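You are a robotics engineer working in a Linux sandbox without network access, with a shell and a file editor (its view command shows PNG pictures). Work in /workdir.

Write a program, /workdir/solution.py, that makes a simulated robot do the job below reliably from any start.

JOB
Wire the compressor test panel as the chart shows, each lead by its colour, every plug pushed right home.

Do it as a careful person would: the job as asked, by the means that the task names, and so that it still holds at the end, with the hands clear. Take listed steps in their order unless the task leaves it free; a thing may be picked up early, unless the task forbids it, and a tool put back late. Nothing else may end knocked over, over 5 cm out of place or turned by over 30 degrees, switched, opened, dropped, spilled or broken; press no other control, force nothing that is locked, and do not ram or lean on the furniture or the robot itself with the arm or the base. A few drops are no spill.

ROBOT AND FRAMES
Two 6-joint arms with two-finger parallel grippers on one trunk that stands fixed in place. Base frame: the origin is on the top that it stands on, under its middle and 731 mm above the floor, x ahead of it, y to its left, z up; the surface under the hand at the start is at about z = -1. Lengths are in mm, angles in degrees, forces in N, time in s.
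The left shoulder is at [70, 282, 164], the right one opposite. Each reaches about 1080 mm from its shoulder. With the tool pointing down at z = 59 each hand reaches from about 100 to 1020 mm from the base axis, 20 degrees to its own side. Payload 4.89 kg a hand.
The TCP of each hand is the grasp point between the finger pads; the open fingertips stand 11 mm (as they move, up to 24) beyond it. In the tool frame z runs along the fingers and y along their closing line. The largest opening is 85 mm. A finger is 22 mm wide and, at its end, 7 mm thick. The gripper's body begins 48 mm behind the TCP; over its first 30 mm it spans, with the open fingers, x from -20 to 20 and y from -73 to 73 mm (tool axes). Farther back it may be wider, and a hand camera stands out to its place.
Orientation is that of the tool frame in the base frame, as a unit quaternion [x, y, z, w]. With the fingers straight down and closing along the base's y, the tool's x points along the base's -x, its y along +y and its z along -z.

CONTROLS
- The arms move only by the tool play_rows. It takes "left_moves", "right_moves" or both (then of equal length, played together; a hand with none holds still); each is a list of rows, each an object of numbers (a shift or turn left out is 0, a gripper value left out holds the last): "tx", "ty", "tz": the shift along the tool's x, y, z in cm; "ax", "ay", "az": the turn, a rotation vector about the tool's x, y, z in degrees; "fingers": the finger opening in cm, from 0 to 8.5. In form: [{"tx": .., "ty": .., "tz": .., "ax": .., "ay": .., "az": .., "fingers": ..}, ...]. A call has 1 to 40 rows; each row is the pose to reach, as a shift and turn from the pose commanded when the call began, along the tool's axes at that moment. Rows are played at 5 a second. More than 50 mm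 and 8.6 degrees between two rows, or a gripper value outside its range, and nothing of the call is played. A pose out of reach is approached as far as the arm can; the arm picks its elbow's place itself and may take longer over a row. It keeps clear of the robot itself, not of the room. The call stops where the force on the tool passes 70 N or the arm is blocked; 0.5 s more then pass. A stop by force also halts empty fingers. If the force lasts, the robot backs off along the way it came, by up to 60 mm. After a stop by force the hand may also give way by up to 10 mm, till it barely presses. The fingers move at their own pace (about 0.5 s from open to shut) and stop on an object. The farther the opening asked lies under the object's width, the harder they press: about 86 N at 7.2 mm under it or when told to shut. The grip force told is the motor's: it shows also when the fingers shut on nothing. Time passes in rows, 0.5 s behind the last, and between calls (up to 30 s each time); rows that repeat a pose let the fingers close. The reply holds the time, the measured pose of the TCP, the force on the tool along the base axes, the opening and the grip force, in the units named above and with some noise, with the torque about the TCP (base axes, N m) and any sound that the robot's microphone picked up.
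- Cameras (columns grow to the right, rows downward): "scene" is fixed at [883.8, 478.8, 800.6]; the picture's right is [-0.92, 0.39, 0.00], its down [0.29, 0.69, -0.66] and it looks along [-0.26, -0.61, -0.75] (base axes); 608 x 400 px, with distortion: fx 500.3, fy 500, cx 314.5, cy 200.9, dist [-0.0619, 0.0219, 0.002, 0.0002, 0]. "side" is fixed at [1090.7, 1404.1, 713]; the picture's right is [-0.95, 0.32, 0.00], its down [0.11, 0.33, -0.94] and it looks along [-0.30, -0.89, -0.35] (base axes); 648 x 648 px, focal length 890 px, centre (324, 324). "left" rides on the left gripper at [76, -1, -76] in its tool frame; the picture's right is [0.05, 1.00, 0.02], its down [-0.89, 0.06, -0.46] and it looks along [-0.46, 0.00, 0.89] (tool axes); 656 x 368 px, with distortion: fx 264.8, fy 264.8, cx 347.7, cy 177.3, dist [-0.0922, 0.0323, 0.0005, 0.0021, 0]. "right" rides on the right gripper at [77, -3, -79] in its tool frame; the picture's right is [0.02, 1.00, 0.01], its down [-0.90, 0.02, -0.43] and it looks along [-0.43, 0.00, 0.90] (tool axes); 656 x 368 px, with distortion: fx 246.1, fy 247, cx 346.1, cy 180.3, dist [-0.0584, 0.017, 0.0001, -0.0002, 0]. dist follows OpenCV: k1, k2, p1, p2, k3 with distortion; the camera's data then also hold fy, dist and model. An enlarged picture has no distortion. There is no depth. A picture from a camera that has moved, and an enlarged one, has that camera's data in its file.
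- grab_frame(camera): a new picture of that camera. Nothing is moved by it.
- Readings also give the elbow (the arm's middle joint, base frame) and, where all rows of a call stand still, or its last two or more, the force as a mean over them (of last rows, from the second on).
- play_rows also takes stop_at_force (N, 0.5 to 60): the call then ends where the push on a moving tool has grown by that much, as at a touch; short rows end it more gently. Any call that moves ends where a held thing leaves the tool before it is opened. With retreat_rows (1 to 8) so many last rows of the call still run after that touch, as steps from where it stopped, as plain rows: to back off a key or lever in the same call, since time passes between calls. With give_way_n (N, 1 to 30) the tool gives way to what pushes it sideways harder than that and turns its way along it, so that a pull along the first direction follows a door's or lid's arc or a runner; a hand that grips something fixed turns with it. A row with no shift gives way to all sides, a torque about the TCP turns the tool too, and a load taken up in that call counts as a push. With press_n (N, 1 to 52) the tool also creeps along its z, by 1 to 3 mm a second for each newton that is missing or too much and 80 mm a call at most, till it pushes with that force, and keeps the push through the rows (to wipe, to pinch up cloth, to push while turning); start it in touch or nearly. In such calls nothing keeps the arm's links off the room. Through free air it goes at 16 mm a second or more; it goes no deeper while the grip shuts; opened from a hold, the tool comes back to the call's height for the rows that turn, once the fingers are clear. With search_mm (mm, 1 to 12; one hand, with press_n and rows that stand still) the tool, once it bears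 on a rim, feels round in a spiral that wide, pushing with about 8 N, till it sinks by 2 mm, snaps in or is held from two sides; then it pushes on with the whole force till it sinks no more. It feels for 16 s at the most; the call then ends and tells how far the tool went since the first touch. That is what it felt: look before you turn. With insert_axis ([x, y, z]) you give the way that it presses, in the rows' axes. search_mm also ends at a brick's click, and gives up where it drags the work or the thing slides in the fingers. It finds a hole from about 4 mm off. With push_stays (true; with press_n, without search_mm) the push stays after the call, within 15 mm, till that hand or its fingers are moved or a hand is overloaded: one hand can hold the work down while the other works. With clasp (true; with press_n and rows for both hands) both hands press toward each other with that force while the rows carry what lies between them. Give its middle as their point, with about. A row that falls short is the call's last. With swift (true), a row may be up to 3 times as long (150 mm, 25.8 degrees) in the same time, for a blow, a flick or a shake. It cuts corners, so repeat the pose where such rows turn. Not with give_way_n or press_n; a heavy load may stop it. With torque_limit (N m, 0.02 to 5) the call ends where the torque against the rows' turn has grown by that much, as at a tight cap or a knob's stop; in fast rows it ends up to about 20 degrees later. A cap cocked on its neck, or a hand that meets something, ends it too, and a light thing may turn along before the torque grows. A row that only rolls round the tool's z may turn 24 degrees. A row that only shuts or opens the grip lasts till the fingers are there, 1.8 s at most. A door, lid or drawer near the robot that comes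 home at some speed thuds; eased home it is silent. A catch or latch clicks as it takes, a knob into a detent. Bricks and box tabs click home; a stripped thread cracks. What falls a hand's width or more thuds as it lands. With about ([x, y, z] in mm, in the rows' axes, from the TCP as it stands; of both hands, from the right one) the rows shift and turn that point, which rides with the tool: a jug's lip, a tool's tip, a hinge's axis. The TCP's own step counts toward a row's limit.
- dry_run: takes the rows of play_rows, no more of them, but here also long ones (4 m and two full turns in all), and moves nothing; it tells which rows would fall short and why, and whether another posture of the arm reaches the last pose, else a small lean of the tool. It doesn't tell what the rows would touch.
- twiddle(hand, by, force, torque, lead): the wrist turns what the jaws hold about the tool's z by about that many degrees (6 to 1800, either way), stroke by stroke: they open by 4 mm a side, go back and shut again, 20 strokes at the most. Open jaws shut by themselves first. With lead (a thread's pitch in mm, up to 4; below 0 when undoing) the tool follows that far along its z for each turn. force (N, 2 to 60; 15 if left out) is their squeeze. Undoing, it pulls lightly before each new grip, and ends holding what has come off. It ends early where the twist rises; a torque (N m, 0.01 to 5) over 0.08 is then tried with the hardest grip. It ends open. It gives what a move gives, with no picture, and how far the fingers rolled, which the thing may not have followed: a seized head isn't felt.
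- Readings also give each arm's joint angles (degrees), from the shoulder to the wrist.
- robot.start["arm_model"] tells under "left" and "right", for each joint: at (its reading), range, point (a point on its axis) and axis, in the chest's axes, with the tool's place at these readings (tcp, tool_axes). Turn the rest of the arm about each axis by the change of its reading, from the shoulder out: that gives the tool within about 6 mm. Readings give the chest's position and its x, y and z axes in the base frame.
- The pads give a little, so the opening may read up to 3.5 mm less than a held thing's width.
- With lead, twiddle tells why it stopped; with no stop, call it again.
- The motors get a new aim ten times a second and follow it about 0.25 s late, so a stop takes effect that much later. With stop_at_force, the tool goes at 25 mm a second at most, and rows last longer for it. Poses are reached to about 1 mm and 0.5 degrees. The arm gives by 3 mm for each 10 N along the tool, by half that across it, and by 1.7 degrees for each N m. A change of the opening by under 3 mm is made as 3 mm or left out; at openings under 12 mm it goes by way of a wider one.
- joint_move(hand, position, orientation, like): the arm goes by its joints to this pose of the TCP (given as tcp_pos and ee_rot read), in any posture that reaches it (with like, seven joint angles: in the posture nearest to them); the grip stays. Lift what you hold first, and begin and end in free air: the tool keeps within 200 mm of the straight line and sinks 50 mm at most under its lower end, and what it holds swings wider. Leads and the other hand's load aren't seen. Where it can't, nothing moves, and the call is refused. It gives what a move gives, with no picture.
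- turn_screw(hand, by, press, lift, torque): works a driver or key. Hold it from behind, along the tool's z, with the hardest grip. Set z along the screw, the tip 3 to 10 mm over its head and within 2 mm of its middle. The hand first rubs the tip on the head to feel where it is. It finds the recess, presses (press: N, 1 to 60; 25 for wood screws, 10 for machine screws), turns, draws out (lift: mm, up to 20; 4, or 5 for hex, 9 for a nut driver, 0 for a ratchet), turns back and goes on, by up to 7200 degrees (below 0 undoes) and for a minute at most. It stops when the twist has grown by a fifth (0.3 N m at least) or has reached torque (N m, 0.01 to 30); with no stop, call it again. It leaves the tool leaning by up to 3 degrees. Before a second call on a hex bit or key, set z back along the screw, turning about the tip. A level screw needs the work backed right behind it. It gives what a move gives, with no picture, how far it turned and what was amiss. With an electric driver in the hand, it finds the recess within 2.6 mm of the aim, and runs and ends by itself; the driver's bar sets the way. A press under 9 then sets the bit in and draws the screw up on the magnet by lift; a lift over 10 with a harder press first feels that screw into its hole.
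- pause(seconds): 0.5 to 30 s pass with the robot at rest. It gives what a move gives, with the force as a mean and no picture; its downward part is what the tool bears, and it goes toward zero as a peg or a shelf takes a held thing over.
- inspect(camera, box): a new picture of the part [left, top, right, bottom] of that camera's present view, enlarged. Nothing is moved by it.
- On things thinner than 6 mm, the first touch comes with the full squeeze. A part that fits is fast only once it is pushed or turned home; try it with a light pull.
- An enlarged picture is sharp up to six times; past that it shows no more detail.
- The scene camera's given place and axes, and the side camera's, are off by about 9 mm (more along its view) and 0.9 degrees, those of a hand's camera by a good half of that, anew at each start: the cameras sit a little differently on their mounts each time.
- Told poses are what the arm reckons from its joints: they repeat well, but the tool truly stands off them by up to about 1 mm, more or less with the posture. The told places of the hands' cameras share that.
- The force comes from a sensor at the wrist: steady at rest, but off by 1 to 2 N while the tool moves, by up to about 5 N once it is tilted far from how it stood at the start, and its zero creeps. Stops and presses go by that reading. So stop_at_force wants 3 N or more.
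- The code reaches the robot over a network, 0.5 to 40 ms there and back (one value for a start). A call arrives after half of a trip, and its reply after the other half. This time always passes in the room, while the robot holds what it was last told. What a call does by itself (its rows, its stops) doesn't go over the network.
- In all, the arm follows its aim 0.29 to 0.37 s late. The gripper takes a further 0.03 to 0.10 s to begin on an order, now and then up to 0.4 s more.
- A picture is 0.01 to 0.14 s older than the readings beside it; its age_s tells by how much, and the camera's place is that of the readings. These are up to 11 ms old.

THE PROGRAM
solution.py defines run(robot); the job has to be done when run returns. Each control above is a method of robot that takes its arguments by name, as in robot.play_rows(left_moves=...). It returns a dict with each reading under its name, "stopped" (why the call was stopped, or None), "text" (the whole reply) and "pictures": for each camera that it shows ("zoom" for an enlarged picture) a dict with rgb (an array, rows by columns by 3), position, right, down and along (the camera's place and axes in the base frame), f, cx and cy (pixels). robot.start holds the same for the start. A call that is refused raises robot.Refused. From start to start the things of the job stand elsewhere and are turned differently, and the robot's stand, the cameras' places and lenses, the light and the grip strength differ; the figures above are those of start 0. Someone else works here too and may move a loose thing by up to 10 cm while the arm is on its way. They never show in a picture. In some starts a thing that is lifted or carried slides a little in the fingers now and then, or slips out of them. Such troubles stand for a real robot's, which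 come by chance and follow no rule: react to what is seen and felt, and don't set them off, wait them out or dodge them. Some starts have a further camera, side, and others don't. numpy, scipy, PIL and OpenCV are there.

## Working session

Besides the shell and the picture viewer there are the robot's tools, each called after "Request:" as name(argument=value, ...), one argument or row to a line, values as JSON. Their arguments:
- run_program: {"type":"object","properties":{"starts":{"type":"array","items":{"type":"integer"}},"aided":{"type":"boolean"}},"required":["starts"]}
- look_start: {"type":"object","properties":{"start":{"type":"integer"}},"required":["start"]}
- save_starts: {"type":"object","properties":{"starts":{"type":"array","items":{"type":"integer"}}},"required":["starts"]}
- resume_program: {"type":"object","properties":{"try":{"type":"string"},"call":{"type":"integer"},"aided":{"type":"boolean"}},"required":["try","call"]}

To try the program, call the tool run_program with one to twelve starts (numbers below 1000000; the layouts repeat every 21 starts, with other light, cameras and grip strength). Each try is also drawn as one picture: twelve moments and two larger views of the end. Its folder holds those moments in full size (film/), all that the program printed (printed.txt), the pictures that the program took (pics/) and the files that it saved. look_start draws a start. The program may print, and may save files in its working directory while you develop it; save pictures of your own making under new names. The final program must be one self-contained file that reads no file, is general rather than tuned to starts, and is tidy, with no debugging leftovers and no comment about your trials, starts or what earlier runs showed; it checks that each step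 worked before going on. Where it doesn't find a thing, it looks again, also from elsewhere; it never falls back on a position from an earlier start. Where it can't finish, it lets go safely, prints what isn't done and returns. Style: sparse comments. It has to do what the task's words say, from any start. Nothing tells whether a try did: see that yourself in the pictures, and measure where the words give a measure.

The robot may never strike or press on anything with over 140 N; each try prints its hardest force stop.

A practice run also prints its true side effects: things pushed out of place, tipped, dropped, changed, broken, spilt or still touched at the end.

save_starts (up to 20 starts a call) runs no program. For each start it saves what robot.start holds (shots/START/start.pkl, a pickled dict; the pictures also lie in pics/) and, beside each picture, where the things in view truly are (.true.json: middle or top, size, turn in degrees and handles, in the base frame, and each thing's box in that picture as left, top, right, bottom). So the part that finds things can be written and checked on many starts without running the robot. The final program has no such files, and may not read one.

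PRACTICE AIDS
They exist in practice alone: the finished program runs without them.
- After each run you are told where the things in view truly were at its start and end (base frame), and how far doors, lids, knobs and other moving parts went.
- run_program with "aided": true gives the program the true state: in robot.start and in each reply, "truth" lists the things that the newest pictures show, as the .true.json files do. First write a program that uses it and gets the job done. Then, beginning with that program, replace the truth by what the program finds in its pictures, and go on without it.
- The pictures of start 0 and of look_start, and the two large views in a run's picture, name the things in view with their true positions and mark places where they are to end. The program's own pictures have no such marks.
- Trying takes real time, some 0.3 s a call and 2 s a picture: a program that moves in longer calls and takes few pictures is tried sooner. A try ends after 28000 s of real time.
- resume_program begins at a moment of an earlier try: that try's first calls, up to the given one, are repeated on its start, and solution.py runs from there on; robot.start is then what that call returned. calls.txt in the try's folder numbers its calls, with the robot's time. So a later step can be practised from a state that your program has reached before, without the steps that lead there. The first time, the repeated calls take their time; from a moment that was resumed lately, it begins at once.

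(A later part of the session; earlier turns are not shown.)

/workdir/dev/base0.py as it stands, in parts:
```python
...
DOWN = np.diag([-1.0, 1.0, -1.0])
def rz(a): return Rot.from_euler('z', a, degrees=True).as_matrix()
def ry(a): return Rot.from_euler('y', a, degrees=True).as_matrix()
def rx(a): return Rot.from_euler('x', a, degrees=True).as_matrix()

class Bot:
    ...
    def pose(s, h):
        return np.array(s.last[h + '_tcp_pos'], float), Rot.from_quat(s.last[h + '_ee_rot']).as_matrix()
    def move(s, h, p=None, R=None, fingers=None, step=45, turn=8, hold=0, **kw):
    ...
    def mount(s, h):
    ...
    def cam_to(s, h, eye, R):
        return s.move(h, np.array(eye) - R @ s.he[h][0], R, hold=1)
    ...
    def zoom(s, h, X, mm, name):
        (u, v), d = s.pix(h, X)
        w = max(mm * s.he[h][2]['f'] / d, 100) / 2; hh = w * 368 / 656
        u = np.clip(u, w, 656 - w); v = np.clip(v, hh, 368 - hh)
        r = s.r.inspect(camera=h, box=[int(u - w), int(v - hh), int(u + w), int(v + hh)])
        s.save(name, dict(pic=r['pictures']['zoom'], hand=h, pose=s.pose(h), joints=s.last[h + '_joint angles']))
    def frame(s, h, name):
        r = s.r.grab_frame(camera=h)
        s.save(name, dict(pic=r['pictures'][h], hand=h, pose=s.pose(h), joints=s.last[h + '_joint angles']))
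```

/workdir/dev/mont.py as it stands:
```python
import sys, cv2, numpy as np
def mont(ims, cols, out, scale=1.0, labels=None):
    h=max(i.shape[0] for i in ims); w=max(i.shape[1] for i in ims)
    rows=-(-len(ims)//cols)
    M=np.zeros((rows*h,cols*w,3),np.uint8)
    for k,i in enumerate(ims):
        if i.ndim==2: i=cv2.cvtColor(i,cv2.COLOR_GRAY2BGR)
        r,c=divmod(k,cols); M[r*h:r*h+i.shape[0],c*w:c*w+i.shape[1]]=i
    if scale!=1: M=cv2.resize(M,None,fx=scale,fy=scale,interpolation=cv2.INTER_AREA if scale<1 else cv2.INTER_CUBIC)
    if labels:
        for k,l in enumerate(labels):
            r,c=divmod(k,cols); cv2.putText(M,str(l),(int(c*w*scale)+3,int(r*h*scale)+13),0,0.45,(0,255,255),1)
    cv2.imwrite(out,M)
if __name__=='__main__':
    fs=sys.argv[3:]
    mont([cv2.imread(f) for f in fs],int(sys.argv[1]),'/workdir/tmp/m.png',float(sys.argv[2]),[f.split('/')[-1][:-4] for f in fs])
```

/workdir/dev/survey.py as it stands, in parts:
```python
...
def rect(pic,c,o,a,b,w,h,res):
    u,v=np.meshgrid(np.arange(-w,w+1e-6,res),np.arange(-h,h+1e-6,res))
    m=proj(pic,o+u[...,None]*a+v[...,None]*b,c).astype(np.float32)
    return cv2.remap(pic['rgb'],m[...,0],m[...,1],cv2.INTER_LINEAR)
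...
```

Request:
run_program(
  starts=[0],
  aided=true,
)

```text
start 0: the program ran to its end; ended at 84 s after 73 calls; force stops 0; side effects: panel yellow lead a is still touched; picture: runs/004_start0/film.png
truly, at the start (base frame, mm): black test lead middle [604.0, 94.0, 13.0]; black bullet plug middle [508.0, 70.0, 17.0], turned 101.0 degrees; black bullet plug middle [508.0, 110.0, 17.0], turned 100.0 degrees; red test lead middle [637.0, -160.0, 15.0]; red bullet plug middle [587.0, -170.0, 18.0], turned 67.0 degrees; red bullet plug middle [526.0, -198.0, 17.0], turned 92.0 degrees; yellow test lead middle [611.0, 146.0, 13.0]; yellow bullet plug middle [510.0, 143.0, 17.0], turned 88.0 degrees; yellow bullet plug middle [524.0, 176.0, 17.0], turned 58.0 degrees; blue test lead middle [626.0, -131.0, 18.0]; blue bullet plug middle [543.0, -175.0, 18.0], turned 71.0 degrees; blue bullet plug middle [527.0, -125.0, 16.0], turned 113.0 degrees; white test lead middle [614.0, -80.0, 16.0]; white bullet plug middle [514.0, -33.0, 16.0], turned 57.0 degrees; white bullet plug middle [564.0, -7.0, 16.0], turned 53.0 degrees; wiring job board middle [554.0, -7.0, 5.0], turned 93.0 degrees
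truly, at the end (base frame, mm): black test lead middle [604.0, 94.0, 13.0]; black bullet plug middle [508.0, 69.0, 17.0], turned 98.0 degrees; black bullet plug middle [508.0, 110.0, 17.0], turned 97.0 degrees; red test lead middle [637.0, -160.0, 15.0]; red bullet plug middle [587.0, -170.0, 18.0], turned 68.0 degrees; red bullet plug middle [526.0, -198.0, 17.0], turned 93.0 degrees; yellow test lead middle [601.0, 88.0, 24.0]; yellow bullet plug middle [504.0, 51.0, 50.0], turned 93.0 degrees; yellow bullet plug middle [522.0, 174.0, 17.0], turned 42.0 degrees; blue test lead middle [626.0, -131.0, 18.0]; blue bullet plug middle [543.0, -175.0, 18.0], turned 71.0 degrees; blue bullet plug middle [527.0, -125.0, 17.0], turned 112.0 degrees; white test lead middle [613.0, -81.0, 16.0]; white bullet plug middle [514.0, -33.0, 17.0], turned 57.0 degrees; white bullet plug middle [563.0, -7.0, 17.0], turned 54.0 degrees; compressor test panel middle [434.0, -12.0, 46.0], turned 95.0 degrees
 []
in 50.7 [ 9.1  0.3 20.3] F [13.8  0.8  0.9] M [ 0.16 -0.1  -0.02] 12.0 85.4 [ 0.3 -0.8 -0.1] []
in 52.0 [ 7.2  0.5 20.1] F [13.3  1.4  1.2] M [ 0.07 -0.15 -0.03] 12.0 86.1 [ 0.3 -0.9 -0.1] []
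out 53.4 [ 7.2  0.5 20.1] F [11.4  1.2  1.4] M [ 0.07 -0.08 -0.03] 12.0 85.4 [ 0.2 -0.7 -0.1] []
out 54.7 [ 7.2  0.5 20. ] F [9.1 2.5 2.3] M [ 0.07 -0.04 -0.06] 12.0 85.3 [ 0.4 -0.4 -0.2] []
out 56.0 [ 7.2  0.5 19.9] F [5.6 1.  3. ] M [ 0.1   0.03 -0.03] 12.0 85.3 [ 0.2 -0.3 -0.2] []
out 57.3 [ 7.3  0.4 19.8] F [3.3 2.6 4. ] M [ 0.1   0.11 -0.06] 12.0 85.3 [ 0.3 -0.1 -0.2] []
out 58.6 [ 7.4  0.5 19.7] F [-0.4  1.5  4.7] M [ 0.1   0.19 -0.04] 12.0 85.8 [ 0.2  0.1 -0.2] []
out 60.0 [ 7.4  0.4 19.6] F [-3.4  3.4  5.4] M [ 0.09  0.29 -0.07] 12.0 85.5 [ 0.3  0.4 -0.3] []
out 61.3 [ 7.7  0.4 19.3] F [-7.4  2.4  6.2] M [ 0.07  0.38 -0.05] 12.0 85.6 [ 0.2  0.6 -0.3] []
out 62.6 [ 7.8  0.3 19.2] F [-10.3   3.7   6.8] M [ 0.13  0.41 -0.08] 12.0 86.2 [ 0.2  0.8 -0.3] []
out 63.9 [ 7.9  0.3 19.2] F [-11.5   1.2   7. ] M [ 0.08  0.48 -0.02] 12.0 86.0 [ 0.2  0.8 -0.2] []
out 65.2 [12.3  0.4 19.4] F [-1.2  1.9  4.7] M [ 0.07  0.18 -0.05] 12.0 85.7 [ 0.2  0.2 -0.2] []
out 66.5 [14.3 -0.3 18.4] F [-0.4 -0.5  0.4] M [ 0.09 -0.04  0.  ] 12.0 85.9 [ 0.1 -0.1 -0.1] []
out 67.8 [15.6  0.1 18.5] F [-0.1  0.   0. ] M [-0.   -0.02 -0.01] 12.0 85.5 [ 0.1 -0.1 -0.1] []
out 69.1 [16.4 -0.4 18.2] F [ 0.3  0.1 -0.3] M [-0.02  0.04  0.  ] 12.0 86.0 [ 0.1 -0.1 -0.1] []
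out 70.5 [17.3 -0.2 18.8] F [ 0.7 -0.2 -0.4] M [0.03 0.12 0.  ] 12.0 85.4 [ 0.1 -0.1 -0.1] []
out 71.8 [18.3 -0.5 18.8] F [ 0.9 -0.  -0.4] M [0.01 0.14 0.  ] 12.0 85.7 [ 0.1 -0.1 -0.1] []
out 73.1 [19.5 -0.1 18.8] F [ 0.5 -0.   0. ] M [ 0.01  0.08 -0.01] 12.0 86.0 [ 0.1 -0.1 -0.1] []
out 74.4 [20.4 -0.4 18.5] F [-0.  -0.3  0. ] M [ 0.05 -0.   -0.01] 12.0 86.1 [ 0.1 -0.1 -0.1] []
out 75.7 [21.7  0.  18.5] F [ 0.2 -0.6 -0.2] M [ 0.07  0.04 -0.01] 12.0 85.4 [ 0.1 -0.1 -0.1] []
out 77.0 [21.7 -0.1 18.5] F [ 0.3 -0.6 -0.4] M [0.08 0.04 0.  ] 12.0 85.5 [ 0.1 -0.1 -0.1] []
out 78.3 [23.2  0.2 18.5] F [ 0.3 -0.2  0.5] M [ 0.02  0.04 -0.01] 12.0 85.7 [ 0.1 -0.1 -0.1] []
out 79.6 [24.1 -0.2 18.5] F [ 0.2 -0.2  0.5] M [0.03 0.05 0.  ] 12.0 85.1 [ 0.1 -0.1 -0.1] []
out 80.9 [25.  -0.5 18.1] F [ 0.2 -0.1  0.1] M [0.02 0.05 0.  ] 12.0 85.8 [ 0.1 -0.1 -0.1] []
out 82.3 [26.2 -0.1 19.2] F [ 0.2 -0.7  0.1] M [0.09 0.04 0.  ] 12.0 85.7 [ 0.1 -0.1 -0.1] []
out 83.6 [27.3 -0.5 19.1] F [ 0.2 -0.3  0.5] M [0.03 0.04 0.01] 12.0 85.5 [ 0.1 -0.1 -0.1] []
```

```bash
cd /workdir/runs/004_start0; head -37 printed.txt | cut -c1-220; python3 /workdir/dev/mont.py 3 0.9 $(ls pics/*.png | grep -v 000_ | sort | head -15)
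```

```text
above 7.5 [39.2 91.  70. ] F [ 0.7 -0.4 -0.1] M [0.07 0.1  0.02] 21.6 0.0 [ 0.2  0.1 -5.1] []
near 9.1 [38.5 91.6 -5.1] F [ 0.5 -0.2  0.8] M [0.03 0.09 0.02] 21.6 0.0 [ 0.  -0.3 -5. ] []
touch 12.5 [ 39.   91.3 -15.2] F [ 0.3 -0.9  1.4] M [0.13 0.06 0.01] 21.6 0.6 [-0.3 -0.  -5. ] ["stopped in row 14 (left hand): the force on the tool changed by as much as was asked; the commanded pose now lies on the ro
[511.1 142.9  34.7]
up 13.8 [ 38.8  91.3 -14.1] F [ 0.4 -0.   0.3] M [0.01 0.06 0.01] 21.6 0.1 [ 0.2  0.2 -5. ] []
[510.9 142.9  35.8]
shut 15.7 [ 38.8  91.3 -14.1] F [ 0.3 -0.3  0.5] M [0.03 0.05 0.01] 12.0 85.7 [ 0.2  0.3 -5. ] []
[510.9 142.9  35.8]
lift 17.3 [52.3 90.8 40.8] F [ 0.3  0.1 -0.4] M [-0.02  0.04  0.01] 12.0 85.8 [ 0.  -0.2 -5. ] []
pre 19.0 [39.8  0.2 19.4] F [0.3 0.7 0.5] M [-0.08  0.07  0.01] 12.0 85.0 [-0.1  0.2 -0.2] []
pre 20.3 [27.5 -0.5 19.3] F [ 0.7 -0.1  0.3] M [0.04 0.1  0.  ] 12.0 85.8 [-0.1  0.2 -0.2] []
in 21.7 [26.8  0.4 19. ] F [ 1.3 -0.6  0.2] M [0.07 0.19 0.01] 12.0 85.8 [-0.1  0.2 -0.2] []
in 23.1 [25.4 -0.2 19.1] F [ 0.4 -0.6  0.3] M [0.08 0.05 0.02] 12.0 85.9 [-0.1  0.2 -0.2] []
in 24.4 [24.5  0.3 18.8] F [ 0.5 -0.3  0.9] M [0.04 0.07 0.01] 12.0 85.5 [-0.1  0.2 -0.2] []
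in 25.7 [23.5  0.1 18.7] F [ 0.7 -0.4  0.5] M [0.06 0.11 0.01] 12.0 86.1 [-0.1  0.2 -0.2] []
in 27.0 [22.7  0.6 18.5] F [ 0.7 -0.1  0.6] M [0.03 0.12 0.  ] 12.0 86.0 [-0.1  0.2 -0.2] []
in 28.3 [21.4 -0.1 18.5] F [ 0.9 -0.1  0. ] M [0.02 0.13 0.  ] 12.0 86.0 [-0.1  0.2 -0.2] []
in 29.6 [21.   0.1 18.8] F [ 2.7 -1.4  0.6] M [-0.01  0.06  0.03] 12.0 85.8 [-0.2  0.1 -0.1] []
in 31.0 [20.1 -1.1 19.8] F [ 3.2 -2.2  2. ] M [0.02 0.06 0.04] 12.0 86.3 [ 0.  -0.2  0.1] []
in 32.3 [19.7 -0.7 19.9] F [ 5.1 -3.   1.2] M [-0.06  0.05  0.07] 12.0 85.5 [-0.1 -0.3  0.1] []
in 33.6 [19.3 -0.7 19.9] F [ 6.3 -3.1  0.8] M [-0.08  0.04  0.08] 12.0 85.7 [-0.1 -0.5  0.1] []
in 34.9 [18.8 -0.8 20.2] F [ 8.3 -4.7  0.4] M [-0.07  0.    0.11] 12.0 85.6 [-0.2 -0.5  0.2] []
in 36.2 [18.3 -1.  20.3] F [ 9.4 -2.8  0.5] M [ 0.05 -0.01  0.06] 12.0 85.8 [ 0.  -0.6  0.1] []
in 37.5 [17.6 -1.1 20.2] F [11.7 -4.   0.2] M [ 0.05 -0.08  0.07] 12.0 85.5 [ 0.  -0.8  0.1] []
in 38.9 [17.3 -1.1 20.3] F [12.5 -4.1 -0.1] M [ 0.   -0.12  0.08] 12.0 85.6 [-0.1 -0.8  0.2] []
in 40.2 [16.  -0.6 20.3] F [12.9 -4.6 -0.1] M [-0.01 -0.08  0.09] 12.0 85.9 [-0.1 -0.8  0.2] []
in 41.5 [15.6 -0.6 20.3] F [13.2 -3.8  0.2] M [-0.   -0.05  0.09] 12.0 85.7 [-0.1 -0.8  0.2] []
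in 42.8 [13.8 -0.3 20.1] F [12.2 -2.1  0.3] M [ 0.08 -0.19  0.04] 12.0 85.4 [ 0.  -0.8  0.1] []
in 44.1 [13.4 -0.2 20.3] F [12.3 -0.8  0.5] M [ 0.03 -0.24  0.01] 12.0 86.2 [ 0.1 -0.8 -0.1] []
in 45.4 [12.2 -0.2 20.1] F [13.1 -0.8  1. ] M [ 0.05 -0.14  0.01] 12.0 86.0 [ 0.1 -0.8 -0.1] []
in 46.8 [11.5  0.2 20.2] F [13.2 -0.6  0.5] M [ 0.03 -0.13  0.01] 12.0 85.9 [ 0.1 -0.8 -0.1] []
in 48.1 [10.6  0.2 20.2] F [13.  -0.8  0.5] M [ 0.08 -0.15  0.  ] 12.0 85.3 [ 0.1 -0.8 -0.1] []
in 49.4 [ 9.1  0.3 20.3] F [13.8  0.3  1.1] M [ 0.21 -0.1  -0.02] 12.0 85.8 [ 0.3 -0.8 -0.1] []
in 50.7 [ 9.1  0.3 20.3] F [13.8  0.8  0.9] M [ 0.16 -0.1  -0.02] 12.0 85.4 [ 0.3 -0.8 -0.1] []
in 52.0 [ 7.2  0.5 20.1] F [13.3  1.4  1.2] M [ 0.07 -0.15 -0.03] 12.0 86.1 [ 0.3 -0.9 -0.1] []
out 53.4 [ 7.2  0.5 20.1] F [11.4  1.2  1.4] M [ 0.07 -0.08 -0.03] 12.0 85.4 [ 0.2 -0.7 -0.1] []
out 54.7 [ 7.2  0.5 20. ] F [9.1 2.5 2.3] M [ 0.07 -0.04 -0.06] 12.0 85.3 [ 0.4 -0.4 -0.2] []
```

View /workdir/tmp/m.png

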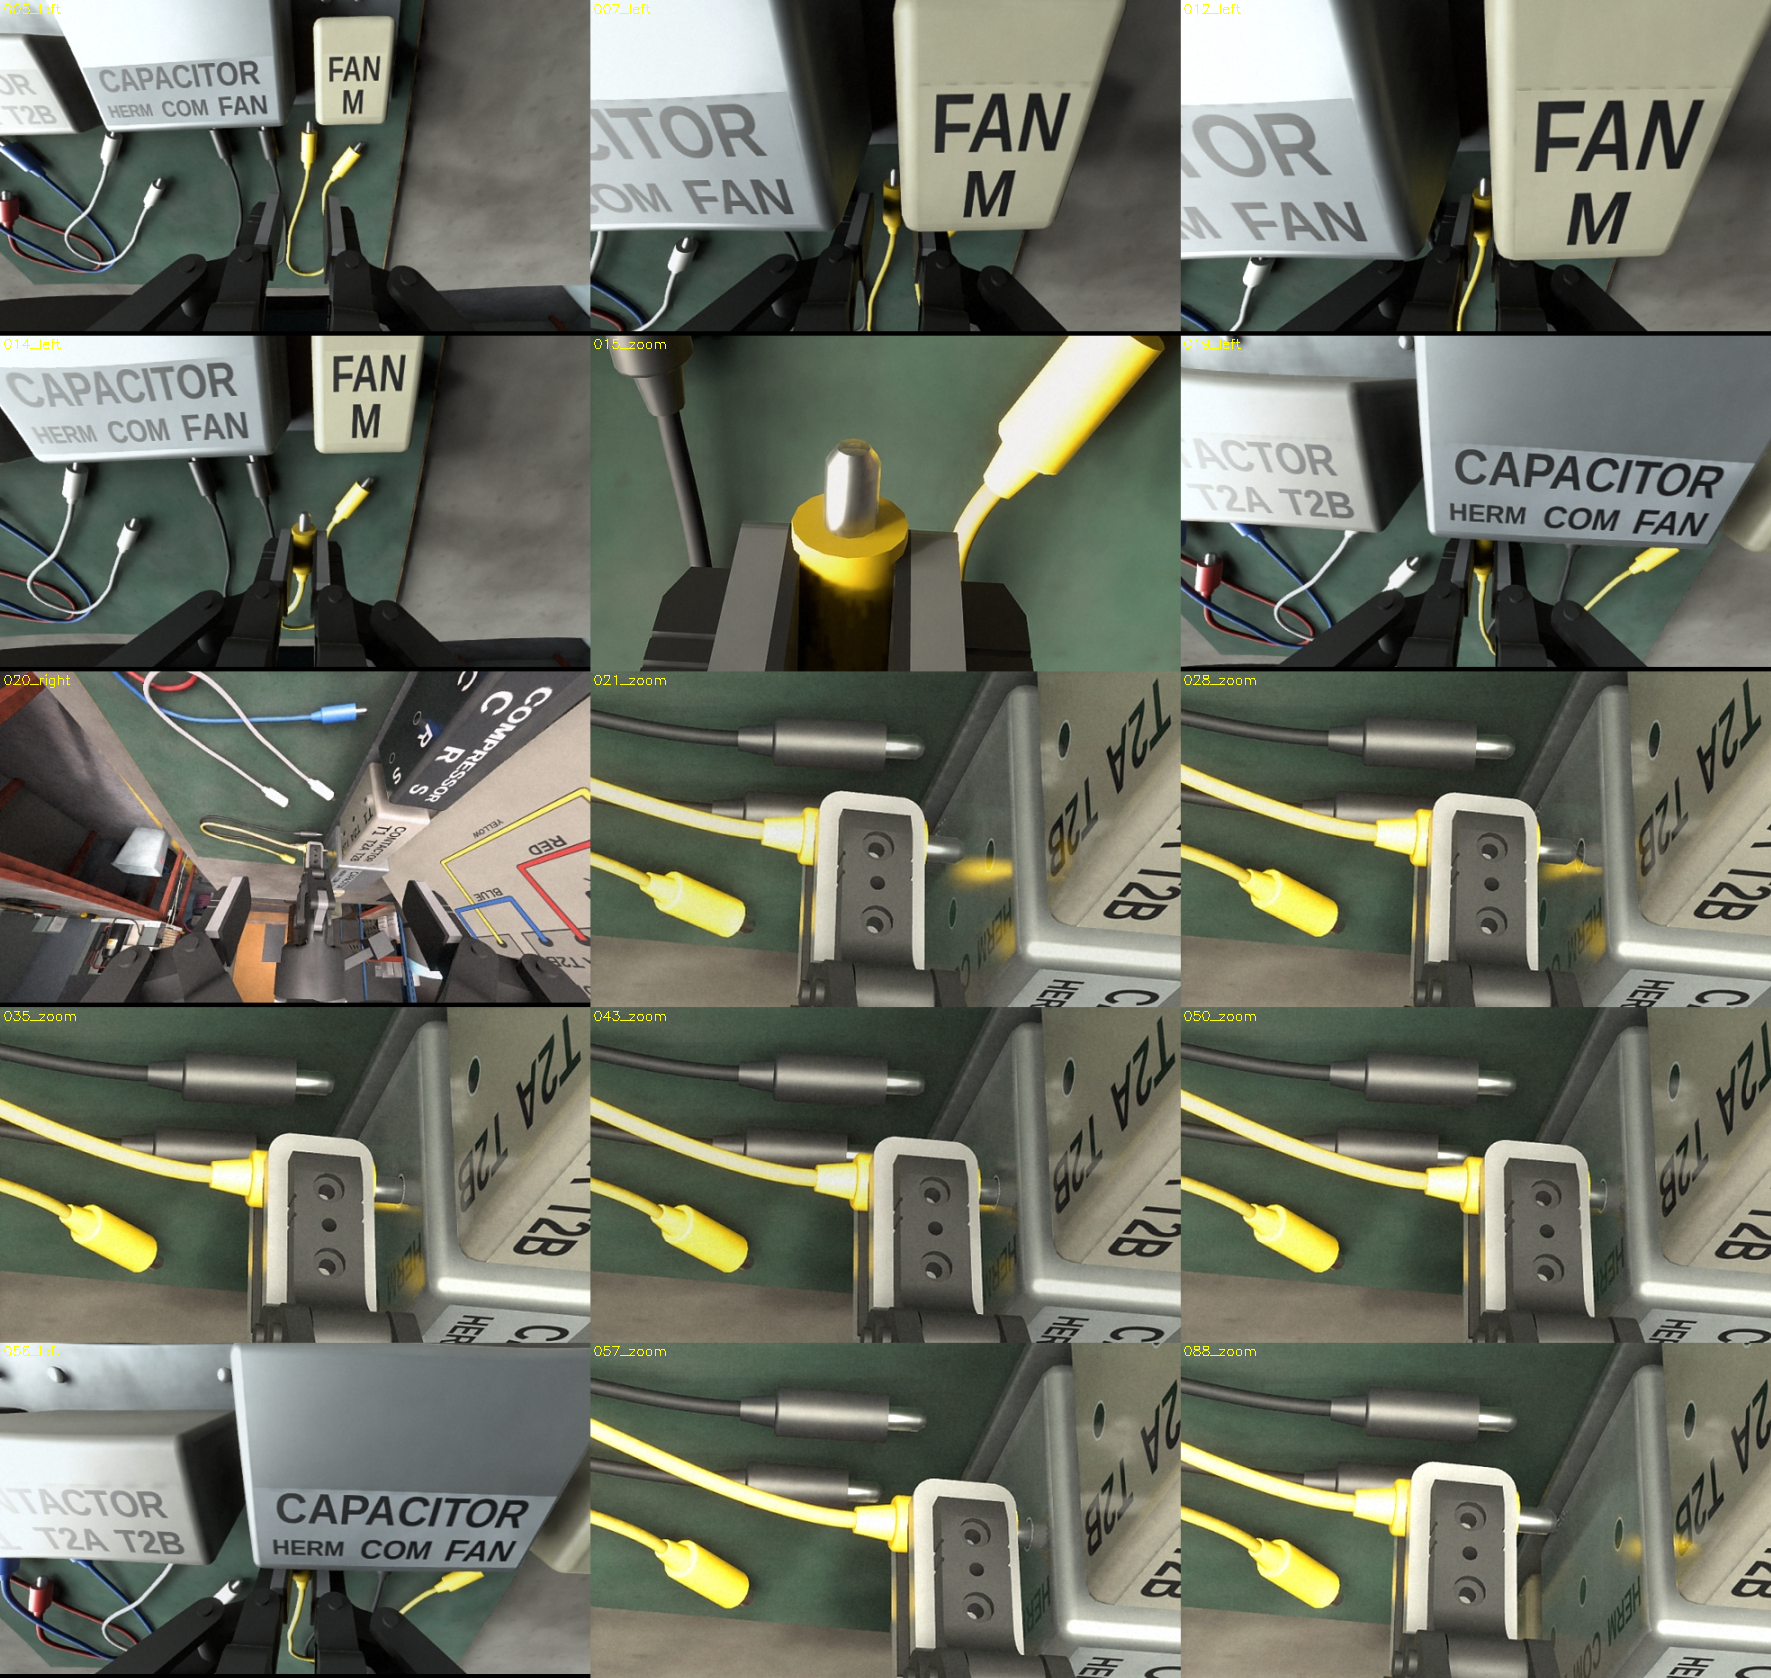

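```bash
cd /workdir; cat dev/base0.py > solution.py; cat >> solution.py <<'EOF'

def run(robot):
    b = Bot(robot); b.mount('left'); b.mount('right')
    P = rz(3.04); S = np.array([477, 49.64, 49.93]); n = P[:, 0]
    h = 'left'; out = open('log.txt', 'w'); t0 = time.time()
    def log(tag, h='left'):
        r = b.last; p, R = b.pose(h)
        extra = [l for l in r['text'].split('\n') if not l.startswith(('left', 'right', 'chest', 'time', 'truth'))]
        print(tag, r['time'], round(time.time() - t0), (P.T @ (p - S)).round(1), 'F', (P.T @ r[h + '_ft_force']).round(1), 'My', (P.T @ r[h + '_moment']).round(2)[1], 'Fr', (P.T @ r['right_ft_force']).round(1), extra, file=out, flush=True)
    R = rz(-2) @ DOWN
    b.move(h, [513, 143, 120], R, fingers=22, hold=2)
    b.move(h, [513, 143, 45], R, hold=2)
    b.move(h, [513, 143, 35.8], R, hold=2)
    b.move(h, fingers=0, hold=3)
    zg = 20.0
    b.move(h, [525, 143, 90], R, hold=2)
    R = P @ DOWN
    b.move(h, S + n * 40 + [0, 0, zg], R, hold=2); log('pre')
    RH = P @ rx(20) @ DOWN
    tip = S + P @ [-20, -118, 31]
    b.move('right', tip - RH[:, 2] * 24 + [0, -60, 150], RH, fingers=0); log('h', 'right')
    b.move('right', tip - RH[:, 2] * 24 + [0, 0, 8], RH, hold=2); log('h', 'right')
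    b.last = robot.play_rows(right_moves=[dict(tx=0)] * 5, press_n=50, push_stays=True, insert_axis=list(RH.T @ [0, 0, -1])); log('press', 'right')
    robot.inspect(camera='side', box=[250, 150, 550, 450]); robot.grab_frame(camera='scene'); robot.grab_frame(camera='right')
    b.move(h, S + n * 27 + [0, 0, zg], R, hold=2); log('pre')
    for i in range(16):
        b.last = robot.play_rows(left_moves=[dict(tx=0.15)] * 3); log('in')
        if np.linalg.norm(b.last['left_ft_force']) > 45: break
    b.frame(h, 'home'); robot.inspect(camera='side', box=[350, 320, 450, 420])
    for i in range(8):
        b.last = robot.play_rows(left_moves=[dict(tx=-0.3)] * 3); log('out')
    for dy, dz in ((0, 0), (1.5, 0), (0, -1.5), (0, 2.5), (-2.5, 0), (0, -3.5)):
        b.move(h, S + n * 32 + [0, 0, zg], R, step=4, hold=2)
        b.move(h, S + P @ [27, dy, dz + zg], R, hold=2); log(f'pre {dy} {dz}')
        b.move(h, S + P @ [10, dy, dz + zg], R, step=1.5, hold=2, stop_at_force=25); log('push')
    b.move(h, S + n * 32 + [0, 0, zg], R, step=4, hold=2)
    b.move(h, S + P @ [26, 2, 3 + zg], R, hold=2); log(f'pre search')
    b.last = robot.play_rows(left_moves=[dict(tx=0)] * 5, press_n=30, search_mm=5, insert_axis=[1, 0, 0]); log('search')
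    b.last = robot.play_rows(left_moves=[dict(tx=0)] * 3); log('after')
    b.last = robot.play_rows(left_moves=[dict(fingers=2.0)] * 3); log('open')
    p, R = b.pose(h); b.move(h, p + [0, 0, 80], R); log('up')
    p, R = b.pose('right'); b.move('right', p + [0, -50, 80], R); log('up', 'right')
    b.cam_to(h, S + P @ [8, 0, 200], P @ DOWN); b.frame(h, 'end'); b.zoom(h, S + n * 20, 100, 'end')
EOF
python3 -c "
import pickle,numpy as np
from scipy.spatial.transform import Rotation as Rot
for i in range(20):
    s=pickle.load(open(f'shots/{i}/start.pkl','rb'));o=[]
    for h in ['left','right']:
        R=Rot.from_quat(s[h+'_ee_rot']).as_matrix();p=s['pictures'][h]
        o+=[(R.T@(p['position']-s[h+'_tcp_pos'])).round(),(R.T@p['along']).round(2),round(p['f']),np.round(s[h+'_tcp_pos']),round(np.degrees(np.arctan2(-R[1,0],-R[0,0])))]
    print(i,*o)
"
```

```text
0 [ 76.  -1. -77.] [-0.46  0.    0.89] 265 [633. 327. 329.] 0 [ 77.  -2. -79.] [-0.43 -0.    0.9 ] 246 [ 660. -279.  297.] 0
1 [ 80.  -4. -79.] [-0.48  0.06  0.88] 316 [531. 182. 354.] 0 [ 75.   6. -78.] [-0.47 -0.04  0.88] 285 [ 490. -274.  322.] 0
2 [ 78.   6. -77.] [-0.49 -0.03  0.87] 303 [526. 196. 285.] 0 [ 77.  -3. -77.] [-0.48  0.04  0.88] 284 [ 530. -183.  336.] 0
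3 [ 78.   1. -81.] [-0.44 -0.03  0.9 ] 312 [524. 201. 351.] 0 [ 75.   6. -78.] [-0.37  0.05  0.93] 285 [ 650. -321.  300.] 0
4 [ 83.   5. -79.] [-0.5   0.03  0.86] 268 [532. 178. 364.] 0 [ 79.  -1. -79.] [-0.38  0.03  0.92] 288 [ 480. -291.  275.] 0
5 [ 79.   4. -78.] [-0.45  0.    0.89] 287 [538. 296. 323.] 0 [ 80.  -3. -79.] [-0.44 -0.02  0.9 ] 304 [ 599. -239.  314.] 0
6 [ 76.   5. -80.] [-0.37  0.01  0.93] 296 [478. 294. 329.] 0 [ 75.  -1. -78.] [-0.49  0.07  0.87] 334 [ 579. -219.  373.] 0
7 [ 82.  -3. -81.] [-0.49  0.06  0.87] 284 [534. 169. 296.] 0 [ 76.  -4. -79.] [-0.43  0.02  0.9 ] 325 [ 635. -265.  280.] 0
8 [ 84.  -1. -77.] [-0.48  0.04  0.88] 325 [577. 284. 288.] 0 [ 82.   6. -79.] [-0.47  0.04  0.88] 304 [ 555. -212.  355.] 0
9 [ 79.   1. -83.] [-0.44  0.    0.9 ] 285 [544. 139. 287.] 0 [ 86.   4. -80.] [-0.39  0.06  0.92] 323 [ 551. -271.  344.] 0
10 [ 81.   4. -81.] [-0.45 -0.01  0.89] 245 [610. 308. 308.] 0 [ 82.   2. -75.] [-0.47  0.04  0.88] 276 [ 557. -294.  294.] 0
11 [ 78.  -4. -79.] [-0.48  0.06  0.88] 276 [463. 103. 359.] 0 [ 81.  -4. -76.] [-0.39  0.01  0.92] 301 [ 438. -350.  304.] 0
12 [ 77.  -2. -80.] [-0.41  0.02  0.91] 254 [561.  18. 345.] 0 [ 84.   1. -79.] [-0.42 -0.05  0.91] 300 [ 269. -280.  345.] 0
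13 [ 79.  -2. -77.] [-0.49 -0.03  0.87] 272 [327. 286. 168.] 0 [ 82.   5. -74.] [-0.5  -0.03  0.86] 265 [ 327. -286.  168.] 0
14 [ 77.   1. -83.] [-0.45 -0.04  0.89] 270 [327. 286. 168.] 0 [ 76.   1. -77.] [-0.49  0.03  0.87] 270 [ 327. -286.  168.] 0
15 [ 80.   5. -83.] [-0.36  0.03  0.93] 272 [327. 286. 168.] 0 [ 81.   5. -81.] [-0.4  -0.03  0.92] 308 [ 327. -286.  168.] 0
16 [ 79.  -5. -79.] [-0.48 -0.02  0.88] 297 [558. 226. 276.] 0 [ 85.   4. -80.] [-0.35 -0.01  0.94] 246 [ 523. -204.  354.] 0
17 [ 78.  -2. -78.] [-0.4   0.06  0.91] 276 [528. 190. 324.] 0 [ 84.   1. -79.] [-0.48  0.03  0.88] 282 [ 622. -451.  315.] 0
18 [ 78.  -4. -83.] [-0.46 -0.02  0.89] 242 [561. 357. 374.] 0 [ 75.  -6. -76.] [-0.4  -0.01  0.92] 254 [554. -90. 282.] 0
19 [ 78.   6. -79.] [-0.47 -0.06  0.88] 227 [554.  93. 309.] 0 [ 79.   5. -76.] [-0.45 -0.03  0.89] 280 [ 492. -268.  318.] 0
```

Request:
run_program(
  starts=[0],
  aided=true,
)

```text
start 0: the program ran to its end; ended at 106 s after 67 calls; force stops 0; side effects: none; picture: runs/005_start0/film.png
truly, at the start (base frame, mm): black test lead middle [604.0, 94.0, 13.0]; black bullet plug middle [508.0, 70.0, 17.0], turned 101.0 degrees; black bullet plug middle [508.0, 110.0, 17.0], turned 100.0 degrees; red test lead middle [637.0, -160.0, 15.0]; red bullet plug middle [587.0, -170.0, 18.0], turned 67.0 degrees; red bullet plug middle [526.0, -198.0, 17.0], turned 92.0 degrees; yellow test lead middle [611.0, 146.0, 13.0]; yellow bullet plug middle [510.0, 143.0, 17.0], turned 88.0 degrees; yellow bullet plug middle [524.0, 176.0, 17.0], turned 58.0 degrees; blue test lead middle [626.0, -131.0, 18.0]; blue bullet plug middle [543.0, -175.0, 18.0], turned 71.0 degrees; blue bullet plug middle [527.0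, -125.0, 16.0], turned 113.0 degrees; white test lead middle [614.0, -80.0, 16.0]; white bullet plug middle [514.0, -33.0, 16.0], turned 57.0 degrees; white bullet plug middle [564.0, -7.0, 16.0], turned 53.0 degrees; wiring job board middle [554.0, -7.0, 5.0], turned 93.0 degrees
truly, at the end (base frame, mm): black test lead middle [605.0, 94.0, 13.0]; black bullet plug middle [509.0, 71.0, 17.0], turned 98.0 degrees; black bullet plug middle [509.0, 111.0, 17.0], turned 96.0 degrees; red test lead middle [637.0, -160.0, 15.0]; red bullet plug middle [588.0, -170.0, 18.0], turned 68.0 degrees; red bullet plug middle [527.0, -197.0, 17.0], turned 91.0 degrees; yellow test lead middle [594.0, 86.0, 26.0]; yellow bullet plug middle [490.0, 52.0, 52.0], turned 93.0 degrees; yellow bullet plug middle [523.0, 175.0, 17.0], turned 41.0 degrees; blue test lead middle [627.0, -131.0, 18.0]; blue bullet plug middle [544.0, -174.0, 18.0], turned 70.0 degrees; blue bullet plug middle [527.0, -123.0, 17.0], turned 112.0 degrees; white test lead middle [614.0, -80.0, 16.0]; white bullet plug middle [515.0, -32.0, 17.0], turned 57.0 degrees; white bullet plug middle [564.0, -5.0, 17.0], turned 54.0 degrees; compressor test panel middle [440.0, -11.0, 46.0], turned 94.0 degrees
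```

```bash
cd /workdir/runs/005_start0; cut -c1-420 log.txt; python3 /workdir/dev/mont.py 3 0.8 $(ls pics/*.png | grep -v 000_ | sort | head -7 | grep -v scene)
```

```text
pre 10.3 17 [39.9  0.2 20.4] F [0.1 0.1 0.2] My 0.04 Fr [ 0.1 -0.1  0. ] []
h 12.3 21 [ -23.2 -185.9  203.8] F [ 0.4 -0.  -0.3] My 0.06 Fr [ 0.4 -0.  -0.3] []
h 14.2 25 [ -20.8 -126.5   61.5] F [ 0.   0.6 -0.1] My 0.0 Fr [ 0.   0.6 -0.1] []
press 15.9 30 [ -21.  -127.8   54.5] F [-9.6 -5.1 45.5] My 0.71 Fr [-9.6 -5.1 45.5] []
pre 17.4 36 [26.8 -0.7 20.2] F [0.6 0.1 0.5] My 0.08 Fr [-10.   -5.2  50.8] []
in 18.7 39 [26.1  0.2 20.3] F [ 0.7 -0.5 -0.3] My 0.09 Fr [-10.4  -5.7  51.2] []
in 20.0 43 [24.1 -1.  20.3] F [ 2.  -2.6  0.6] My -0.03 Fr [-10.9  -5.7  51.8] []
in 21.3 46 [23.3 -0.8 20.3] F [ 3.5 -3.5  1.6] My 0.01 Fr [-10.   -5.1  51.1] []
in 22.6 50 [22.8 -0.6 20.4] F [ 4.7 -3.8  0.8] My -0.01 Fr [-11.5  -6.8  52.1] []
in 23.9 53 [21.6 -0.8 20.3] F [ 7.9 -3.  -0.8] My -0.13 Fr [-10.5  -6.8  52.1] []
in 25.2 56 [21.  -0.9 20.7] F [10.1 -3.3 -1.6] My -0.18 Fr [-9.9 -5.7 51.3] []
in 26.5 60 [20.6 -0.8 20.8] F [12.6 -4.6 -2.4] My -0.2 Fr [-9.8 -5.7 51. ] []
in 27.9 63 [19.6 -0.7 20.8] F [15.6 -3.3 -2.6] My -0.27 Fr [-9.8 -5.2 50.9] []
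in 29.2 67 [19.  -0.6 20.8] F [18.  -4.5 -2.6] My -0.27 Fr [-10.3  -5.7  50.8] []
in 30.5 70 [16.8 -0.8 20.6] F [16.  -3.3 -1.6] My -0.2 Fr [-10.   -5.8  51.5] []
in 31.8 73 [15.4 -0.7 20.6] F [16.5 -3.2 -2.4] My -0.26 Fr [-15.   -6.8  52.3] ['heard: snap']
in 33.1 77 [15.  -0.5 20.6] F [20.2 -4.9 -3.9] My -0.23 Fr [-15.3  -7.5  52.5] []
in 34.4 80 [14.9 -0.5 20.6] F [25.4 -4.3 -4.8] My -0.21 Fr [-15.4  -6.9  52.9] []
in 35.7 83 [14.9 -0.7 21. ] F [29.2 -3.1 -5.1] My -0.31 Fr [-15.   -7.2  52.7] []
in 37.0 87 [14.8 -0.5 21.1] F [34.6 -5.9 -5.7] My -0.4 Fr [-10.6  -6.   51.5] []
in 38.3 90 [13.8 -0.5 21. ] F [35.5 -3.8 -5.4] My -0.47 Fr [-12.4  -6.2  52.7] []
out 39.7 95 [13.8 -0.6 20.8] F [26.4 -1.3 -4.3] My -0.4 Fr [-14.7  -7.2  53.3] []
out 41.0 98 [13.8 -0.5 20.6] F [18.1 -3.5 -3.5] My -0.25 Fr [-15.6  -7.9  54.7] []
out 42.3 101 [14.  -0.2 20.5] F [ 7.2 -1.   1.5] My -0.01 Fr [-14.8  -6.8  52.8] []
out 43.6 105 [14.3 -0.3 20.3] F [-1.5  1.2  2.1] My 0.25 Fr [-10.   -5.1  48.5] []
out 45.0 108 [14.4 -0.3 20. ] F [-9.2 -1.5  1.3] My 0.39 Fr [-9.5 -5.2 48.2] []
out 46.3 111 [15.3 -0.2 19.7] F [-15.4  -0.6   1.7] My 0.42 Fr [-10.8  -5.3  48.5] []
out 47.6 116 [20.9 -0.2 19.9] F [-7.3 -1.2  2.4] My 0.25 Fr [-9.9 -5.7 48.7] []
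out 48.9 120 [26.4 -0.1 20.4] F [ 1.2 -0.2 -0.1] My 0.19 Fr [-10.2  -6.1  49.6] ['heard: pop']
pre 0 0 51.7 129 [27.5 -0.  20. ] F [ 0.5 -0.1  0.9] My 0.08 Fr [-13.4  -7.1  50. ] []
push 55.2 140 [14.4  0.1 20.8] F [16.6 -2.7 -2.8] My -0.3 Fr [-13.6  -7.1  50.1] ['heard: snap']
pre 1.5 0 58.7 149 [27.2  1.2 20.2] F [ 0.4 -0.2  0.5] My 0.08 Fr [-13.1  -7.3  51.5] []
push 62.2 159 [15.1  0.6 20.8] F [15.7 -3.2 -1.8] My -0.23 Fr [-9.2 -6.5 48.5] ['heard: snap']
pre 0 -1.5 65.6 168 [26.7  0.5 18.3] F [ 0.3 -0.4  0.3] My 0.04 Fr [-11.9  -7.2  50.3] []
push 69.1 178 [15.6  0.4 20.5] F [17.2  0.8 -0.1] My -0.17 Fr [-9.3 -9.  49.7] []
pre 0 2.5 72.5 187 [27.6 -0.2 22.5] F [-0.5 -0.8 -0.3] My -0.04 Fr [-8.4 -8.3 48.9] []
push 76.0 198 [14.2  0.7 20.6] F [15.6 -0.4 -8.1] My -0.34 Fr [-9.5 -9.4 49.5] ['heard: snap']
pre -2.5 0 79.5 207 [27.4 -2.7 19.9] F [ 0.2 -0.1  0.2] My 0.04 Fr [-13.3 -10.8  51. ] []
push 83.0 218 [14.3  0.2 20.1] F [16.5  7.4 -2. ] My -0.28 Fr [-13.3 -10.5  50.1] ['heard: snap']
pre 0 -3.5 86.4 228 [26.7 -0.7 17. ] F [1.  0.1 0.1] My 0.14 Fr [ -8.5 -10.2  48.6] []
push 89.9 239 [16.2  0.2 20.1] F [16.8  1.7  3.7] My -0.12 Fr [-11.9 -10.   50.2] []
pre search 93.1 249 [26.1  2.2 23.2] F [ 0.7 -0.   0.5] My 0.09 Fr [ -9.2 -10.1  48.8] []
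search 99.0 269 [13.8  0.9 22.5] F [2.6 0.6 0.8] My 0.23 Fr [-12.  -10.8  51.1] ['the left tool went since the first touch: [-9.1, -1.7, -1.1]', 'stopped in row 5 (left hand): it sank and bears again, or is held from two sides; the commanded pose is now the measured one']
after 100.3 272 [13.9  1.  22.4] F [ 1.9  0.1 -0.6] My 0.29 Fr [-8.2 -8.9 48.9] []
open 101.9 275 [13.9  1.  22.8] F [0.6 0.1 0.2] My 0.09 Fr [-8.1 -8.9 49. ] []
up 103.0 277 [ 13.7   1.3 102.6] F [ 0.5  0.6 -0.3] My 0.09 Fr [-13.6 -10.8  50.3] []
up 104.3 280 [ -23.4 -176.2  114.2] F [ 0.4  0.9 -0.8] My 0.06 Fr [ 0.4  0.9 -0.8] []
```

View /workdir/tmp/m.png

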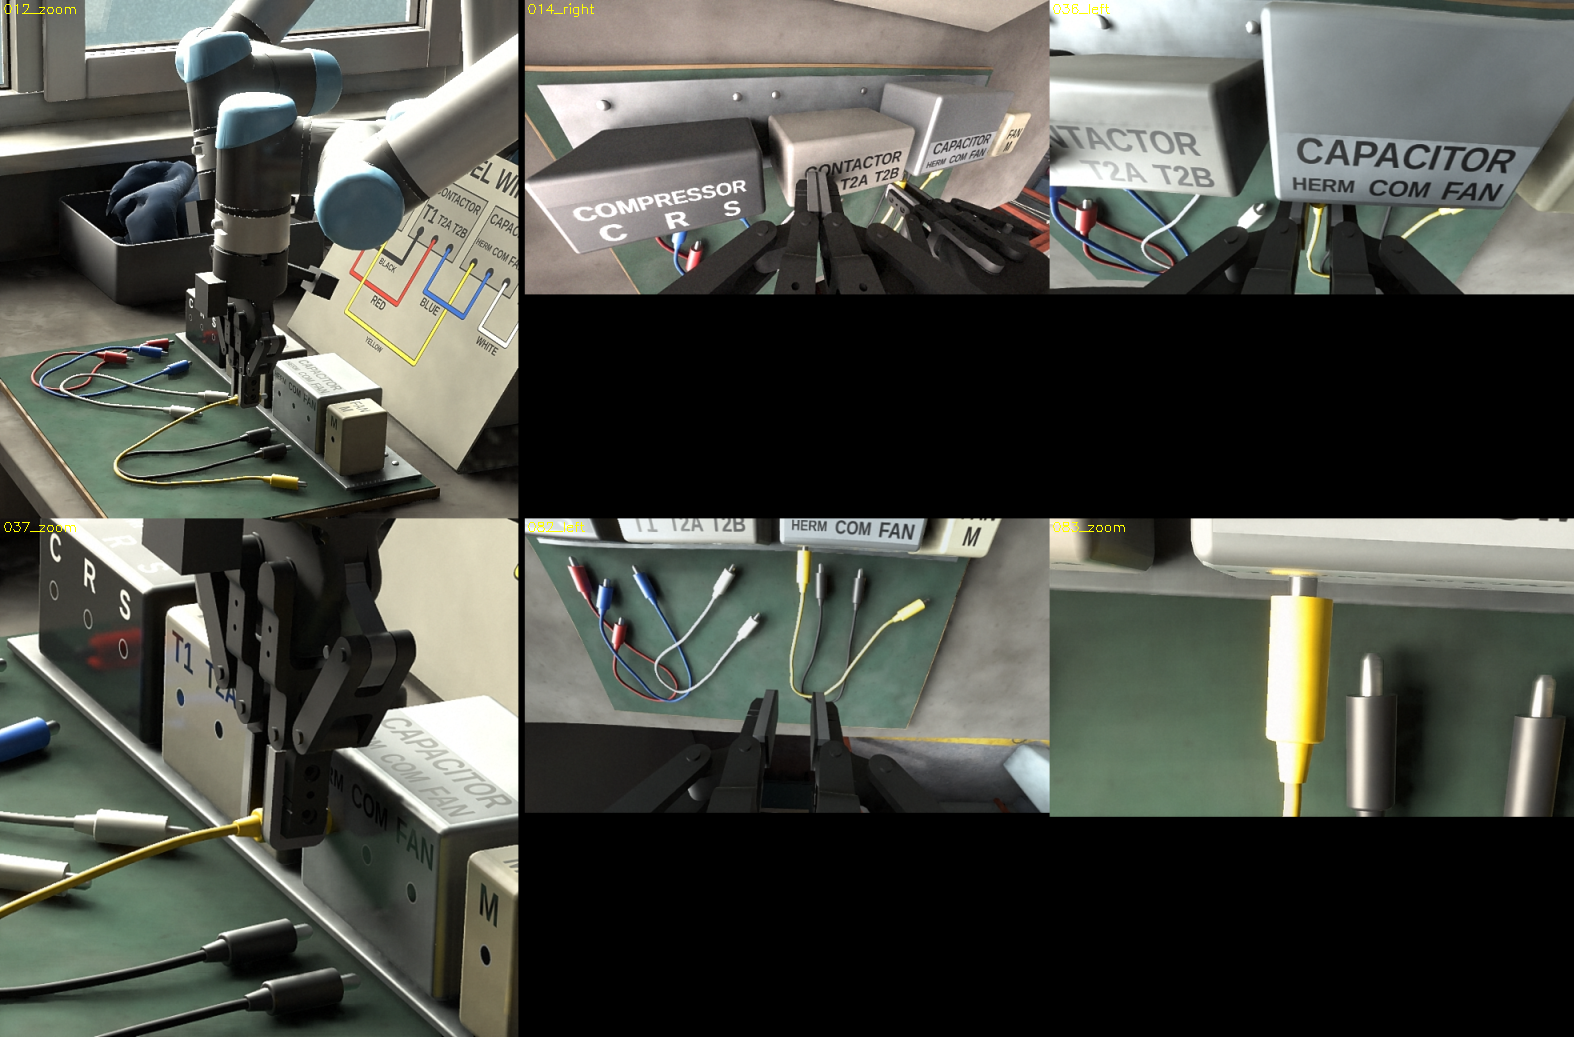

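```bash
cd /workdir
cat > dev/chart0.py <<'EOF'
from survey import *
import PIL; from PIL import features; print(PIL.__version__, features.check('freetype2'))
c,S=pickle.load(open('/workdir/tmp/cal0.pkl','rb'))
L=lambda f: pickle.load(open(f,'rb'))
pics=[L(f)['pic'] for f in sorted(glob.glob('/workdir/runs/003_start0/*_front.pkl'))]+[L('/workdir/runs/002_start0/000_top.pkl')['pictures']['left']]
def basis(v):
    P=rz(v[1])@ry(-v[2]); return np.array([v[0],-20,130.]),P[:,1],-P[:,2]
def hp(im):
    g=im.astype(np.float32).mean(2); return cv2.GaussianBlur(g,(0,0),1.2)-cv2.GaussianBlur(g,(0,0),4)
def score(v):
    o,a,b=basis(v); ims=[hp(rect(p,c,o,a,b,200,120,2.0)) for p in pics]
    return -sum((ims[i]*ims[j]).mean() for i in range(len(ims)) for j in range(i))
best=min(((score((x,y,t)),(x,y,t)) for x in range(200,320,5) for y in (0,3,6) for t in (20,25,30,35)))
from scipy.optimize import minimize
r=minimize(score,best[1],method='Nelder-Mead');print(best,r.x,r.fun)
o,a,b=basis(r.x); pickle.dump((o,a,b),open('/workdir/tmp/chart0.pkl','wb'))
ims=np.array([rect(p,c,o,a,b,250,175,0.5) for p in pics]).astype(np.float32)
w=(cv2.erode((cv2.GaussianBlur(ims.mean(3).transpose(1,2,0),(0,0),8)>70).astype(np.uint8),np.ones((25,25)))).transpose(2,0,1)[...,None]+1e-3
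ch=((ims*w).sum(0)/w.sum(0)).astype(np.uint8)
cv2.imwrite('/workdir/tmp/chart.png',ch[...,::-1])
P=rz(3.04); o=(S[0]+S[-1])/2; s=1.184
tops=[L(f)['pic'] for f in sorted(glob.glob('/workdir/runs/003_start0/*_top.pkl'))]
fr=[L(f)['pic'] for f in sorted(glob.glob('/workdir/runs/003_start0/01[1-4]_b?.pkl'))]
def mos(ps,*a):
    ims=np.array([rect(p,c,*a) for p in ps]).astype(np.float32); w=np.array([cv2.erode((i.sum(2)>0).astype(np.uint8),np.ones((5,5))) for i in ims])[...,None]+1e-6
    return ((ims*w).sum(0)/w.sum(0)).astype(np.uint8)
T=mos(tops,o+P@[-30*s,0,26*s],P[:,1]*s,P[:,0]*s,200,40,0.25); F=mos(fr,o,P[:,1]*s,-P[:,2]*s,200,40,0.25)
cv2.imwrite('/workdir/tmp/top.png',T[...,::-1]);cv2.imwrite('/workdir/tmp/front.png',F[...,::-1])
M=np.zeros((701+642,1601,3),np.uint8);M[:701,:1001]=ch;M[701:1022]=T;M[1022:]=F
cv2.imwrite('/workdir/tmp/m.png',M[...,::-1])
EOF
cd dev; python3 chart0.py
```

```text
12.3.0 True
(np.float32(-1064.8363), (265, 0, 30)) [2.64741130e+02 3.58525851e-04 2.77358910e+01] -1124.5303955078125
```

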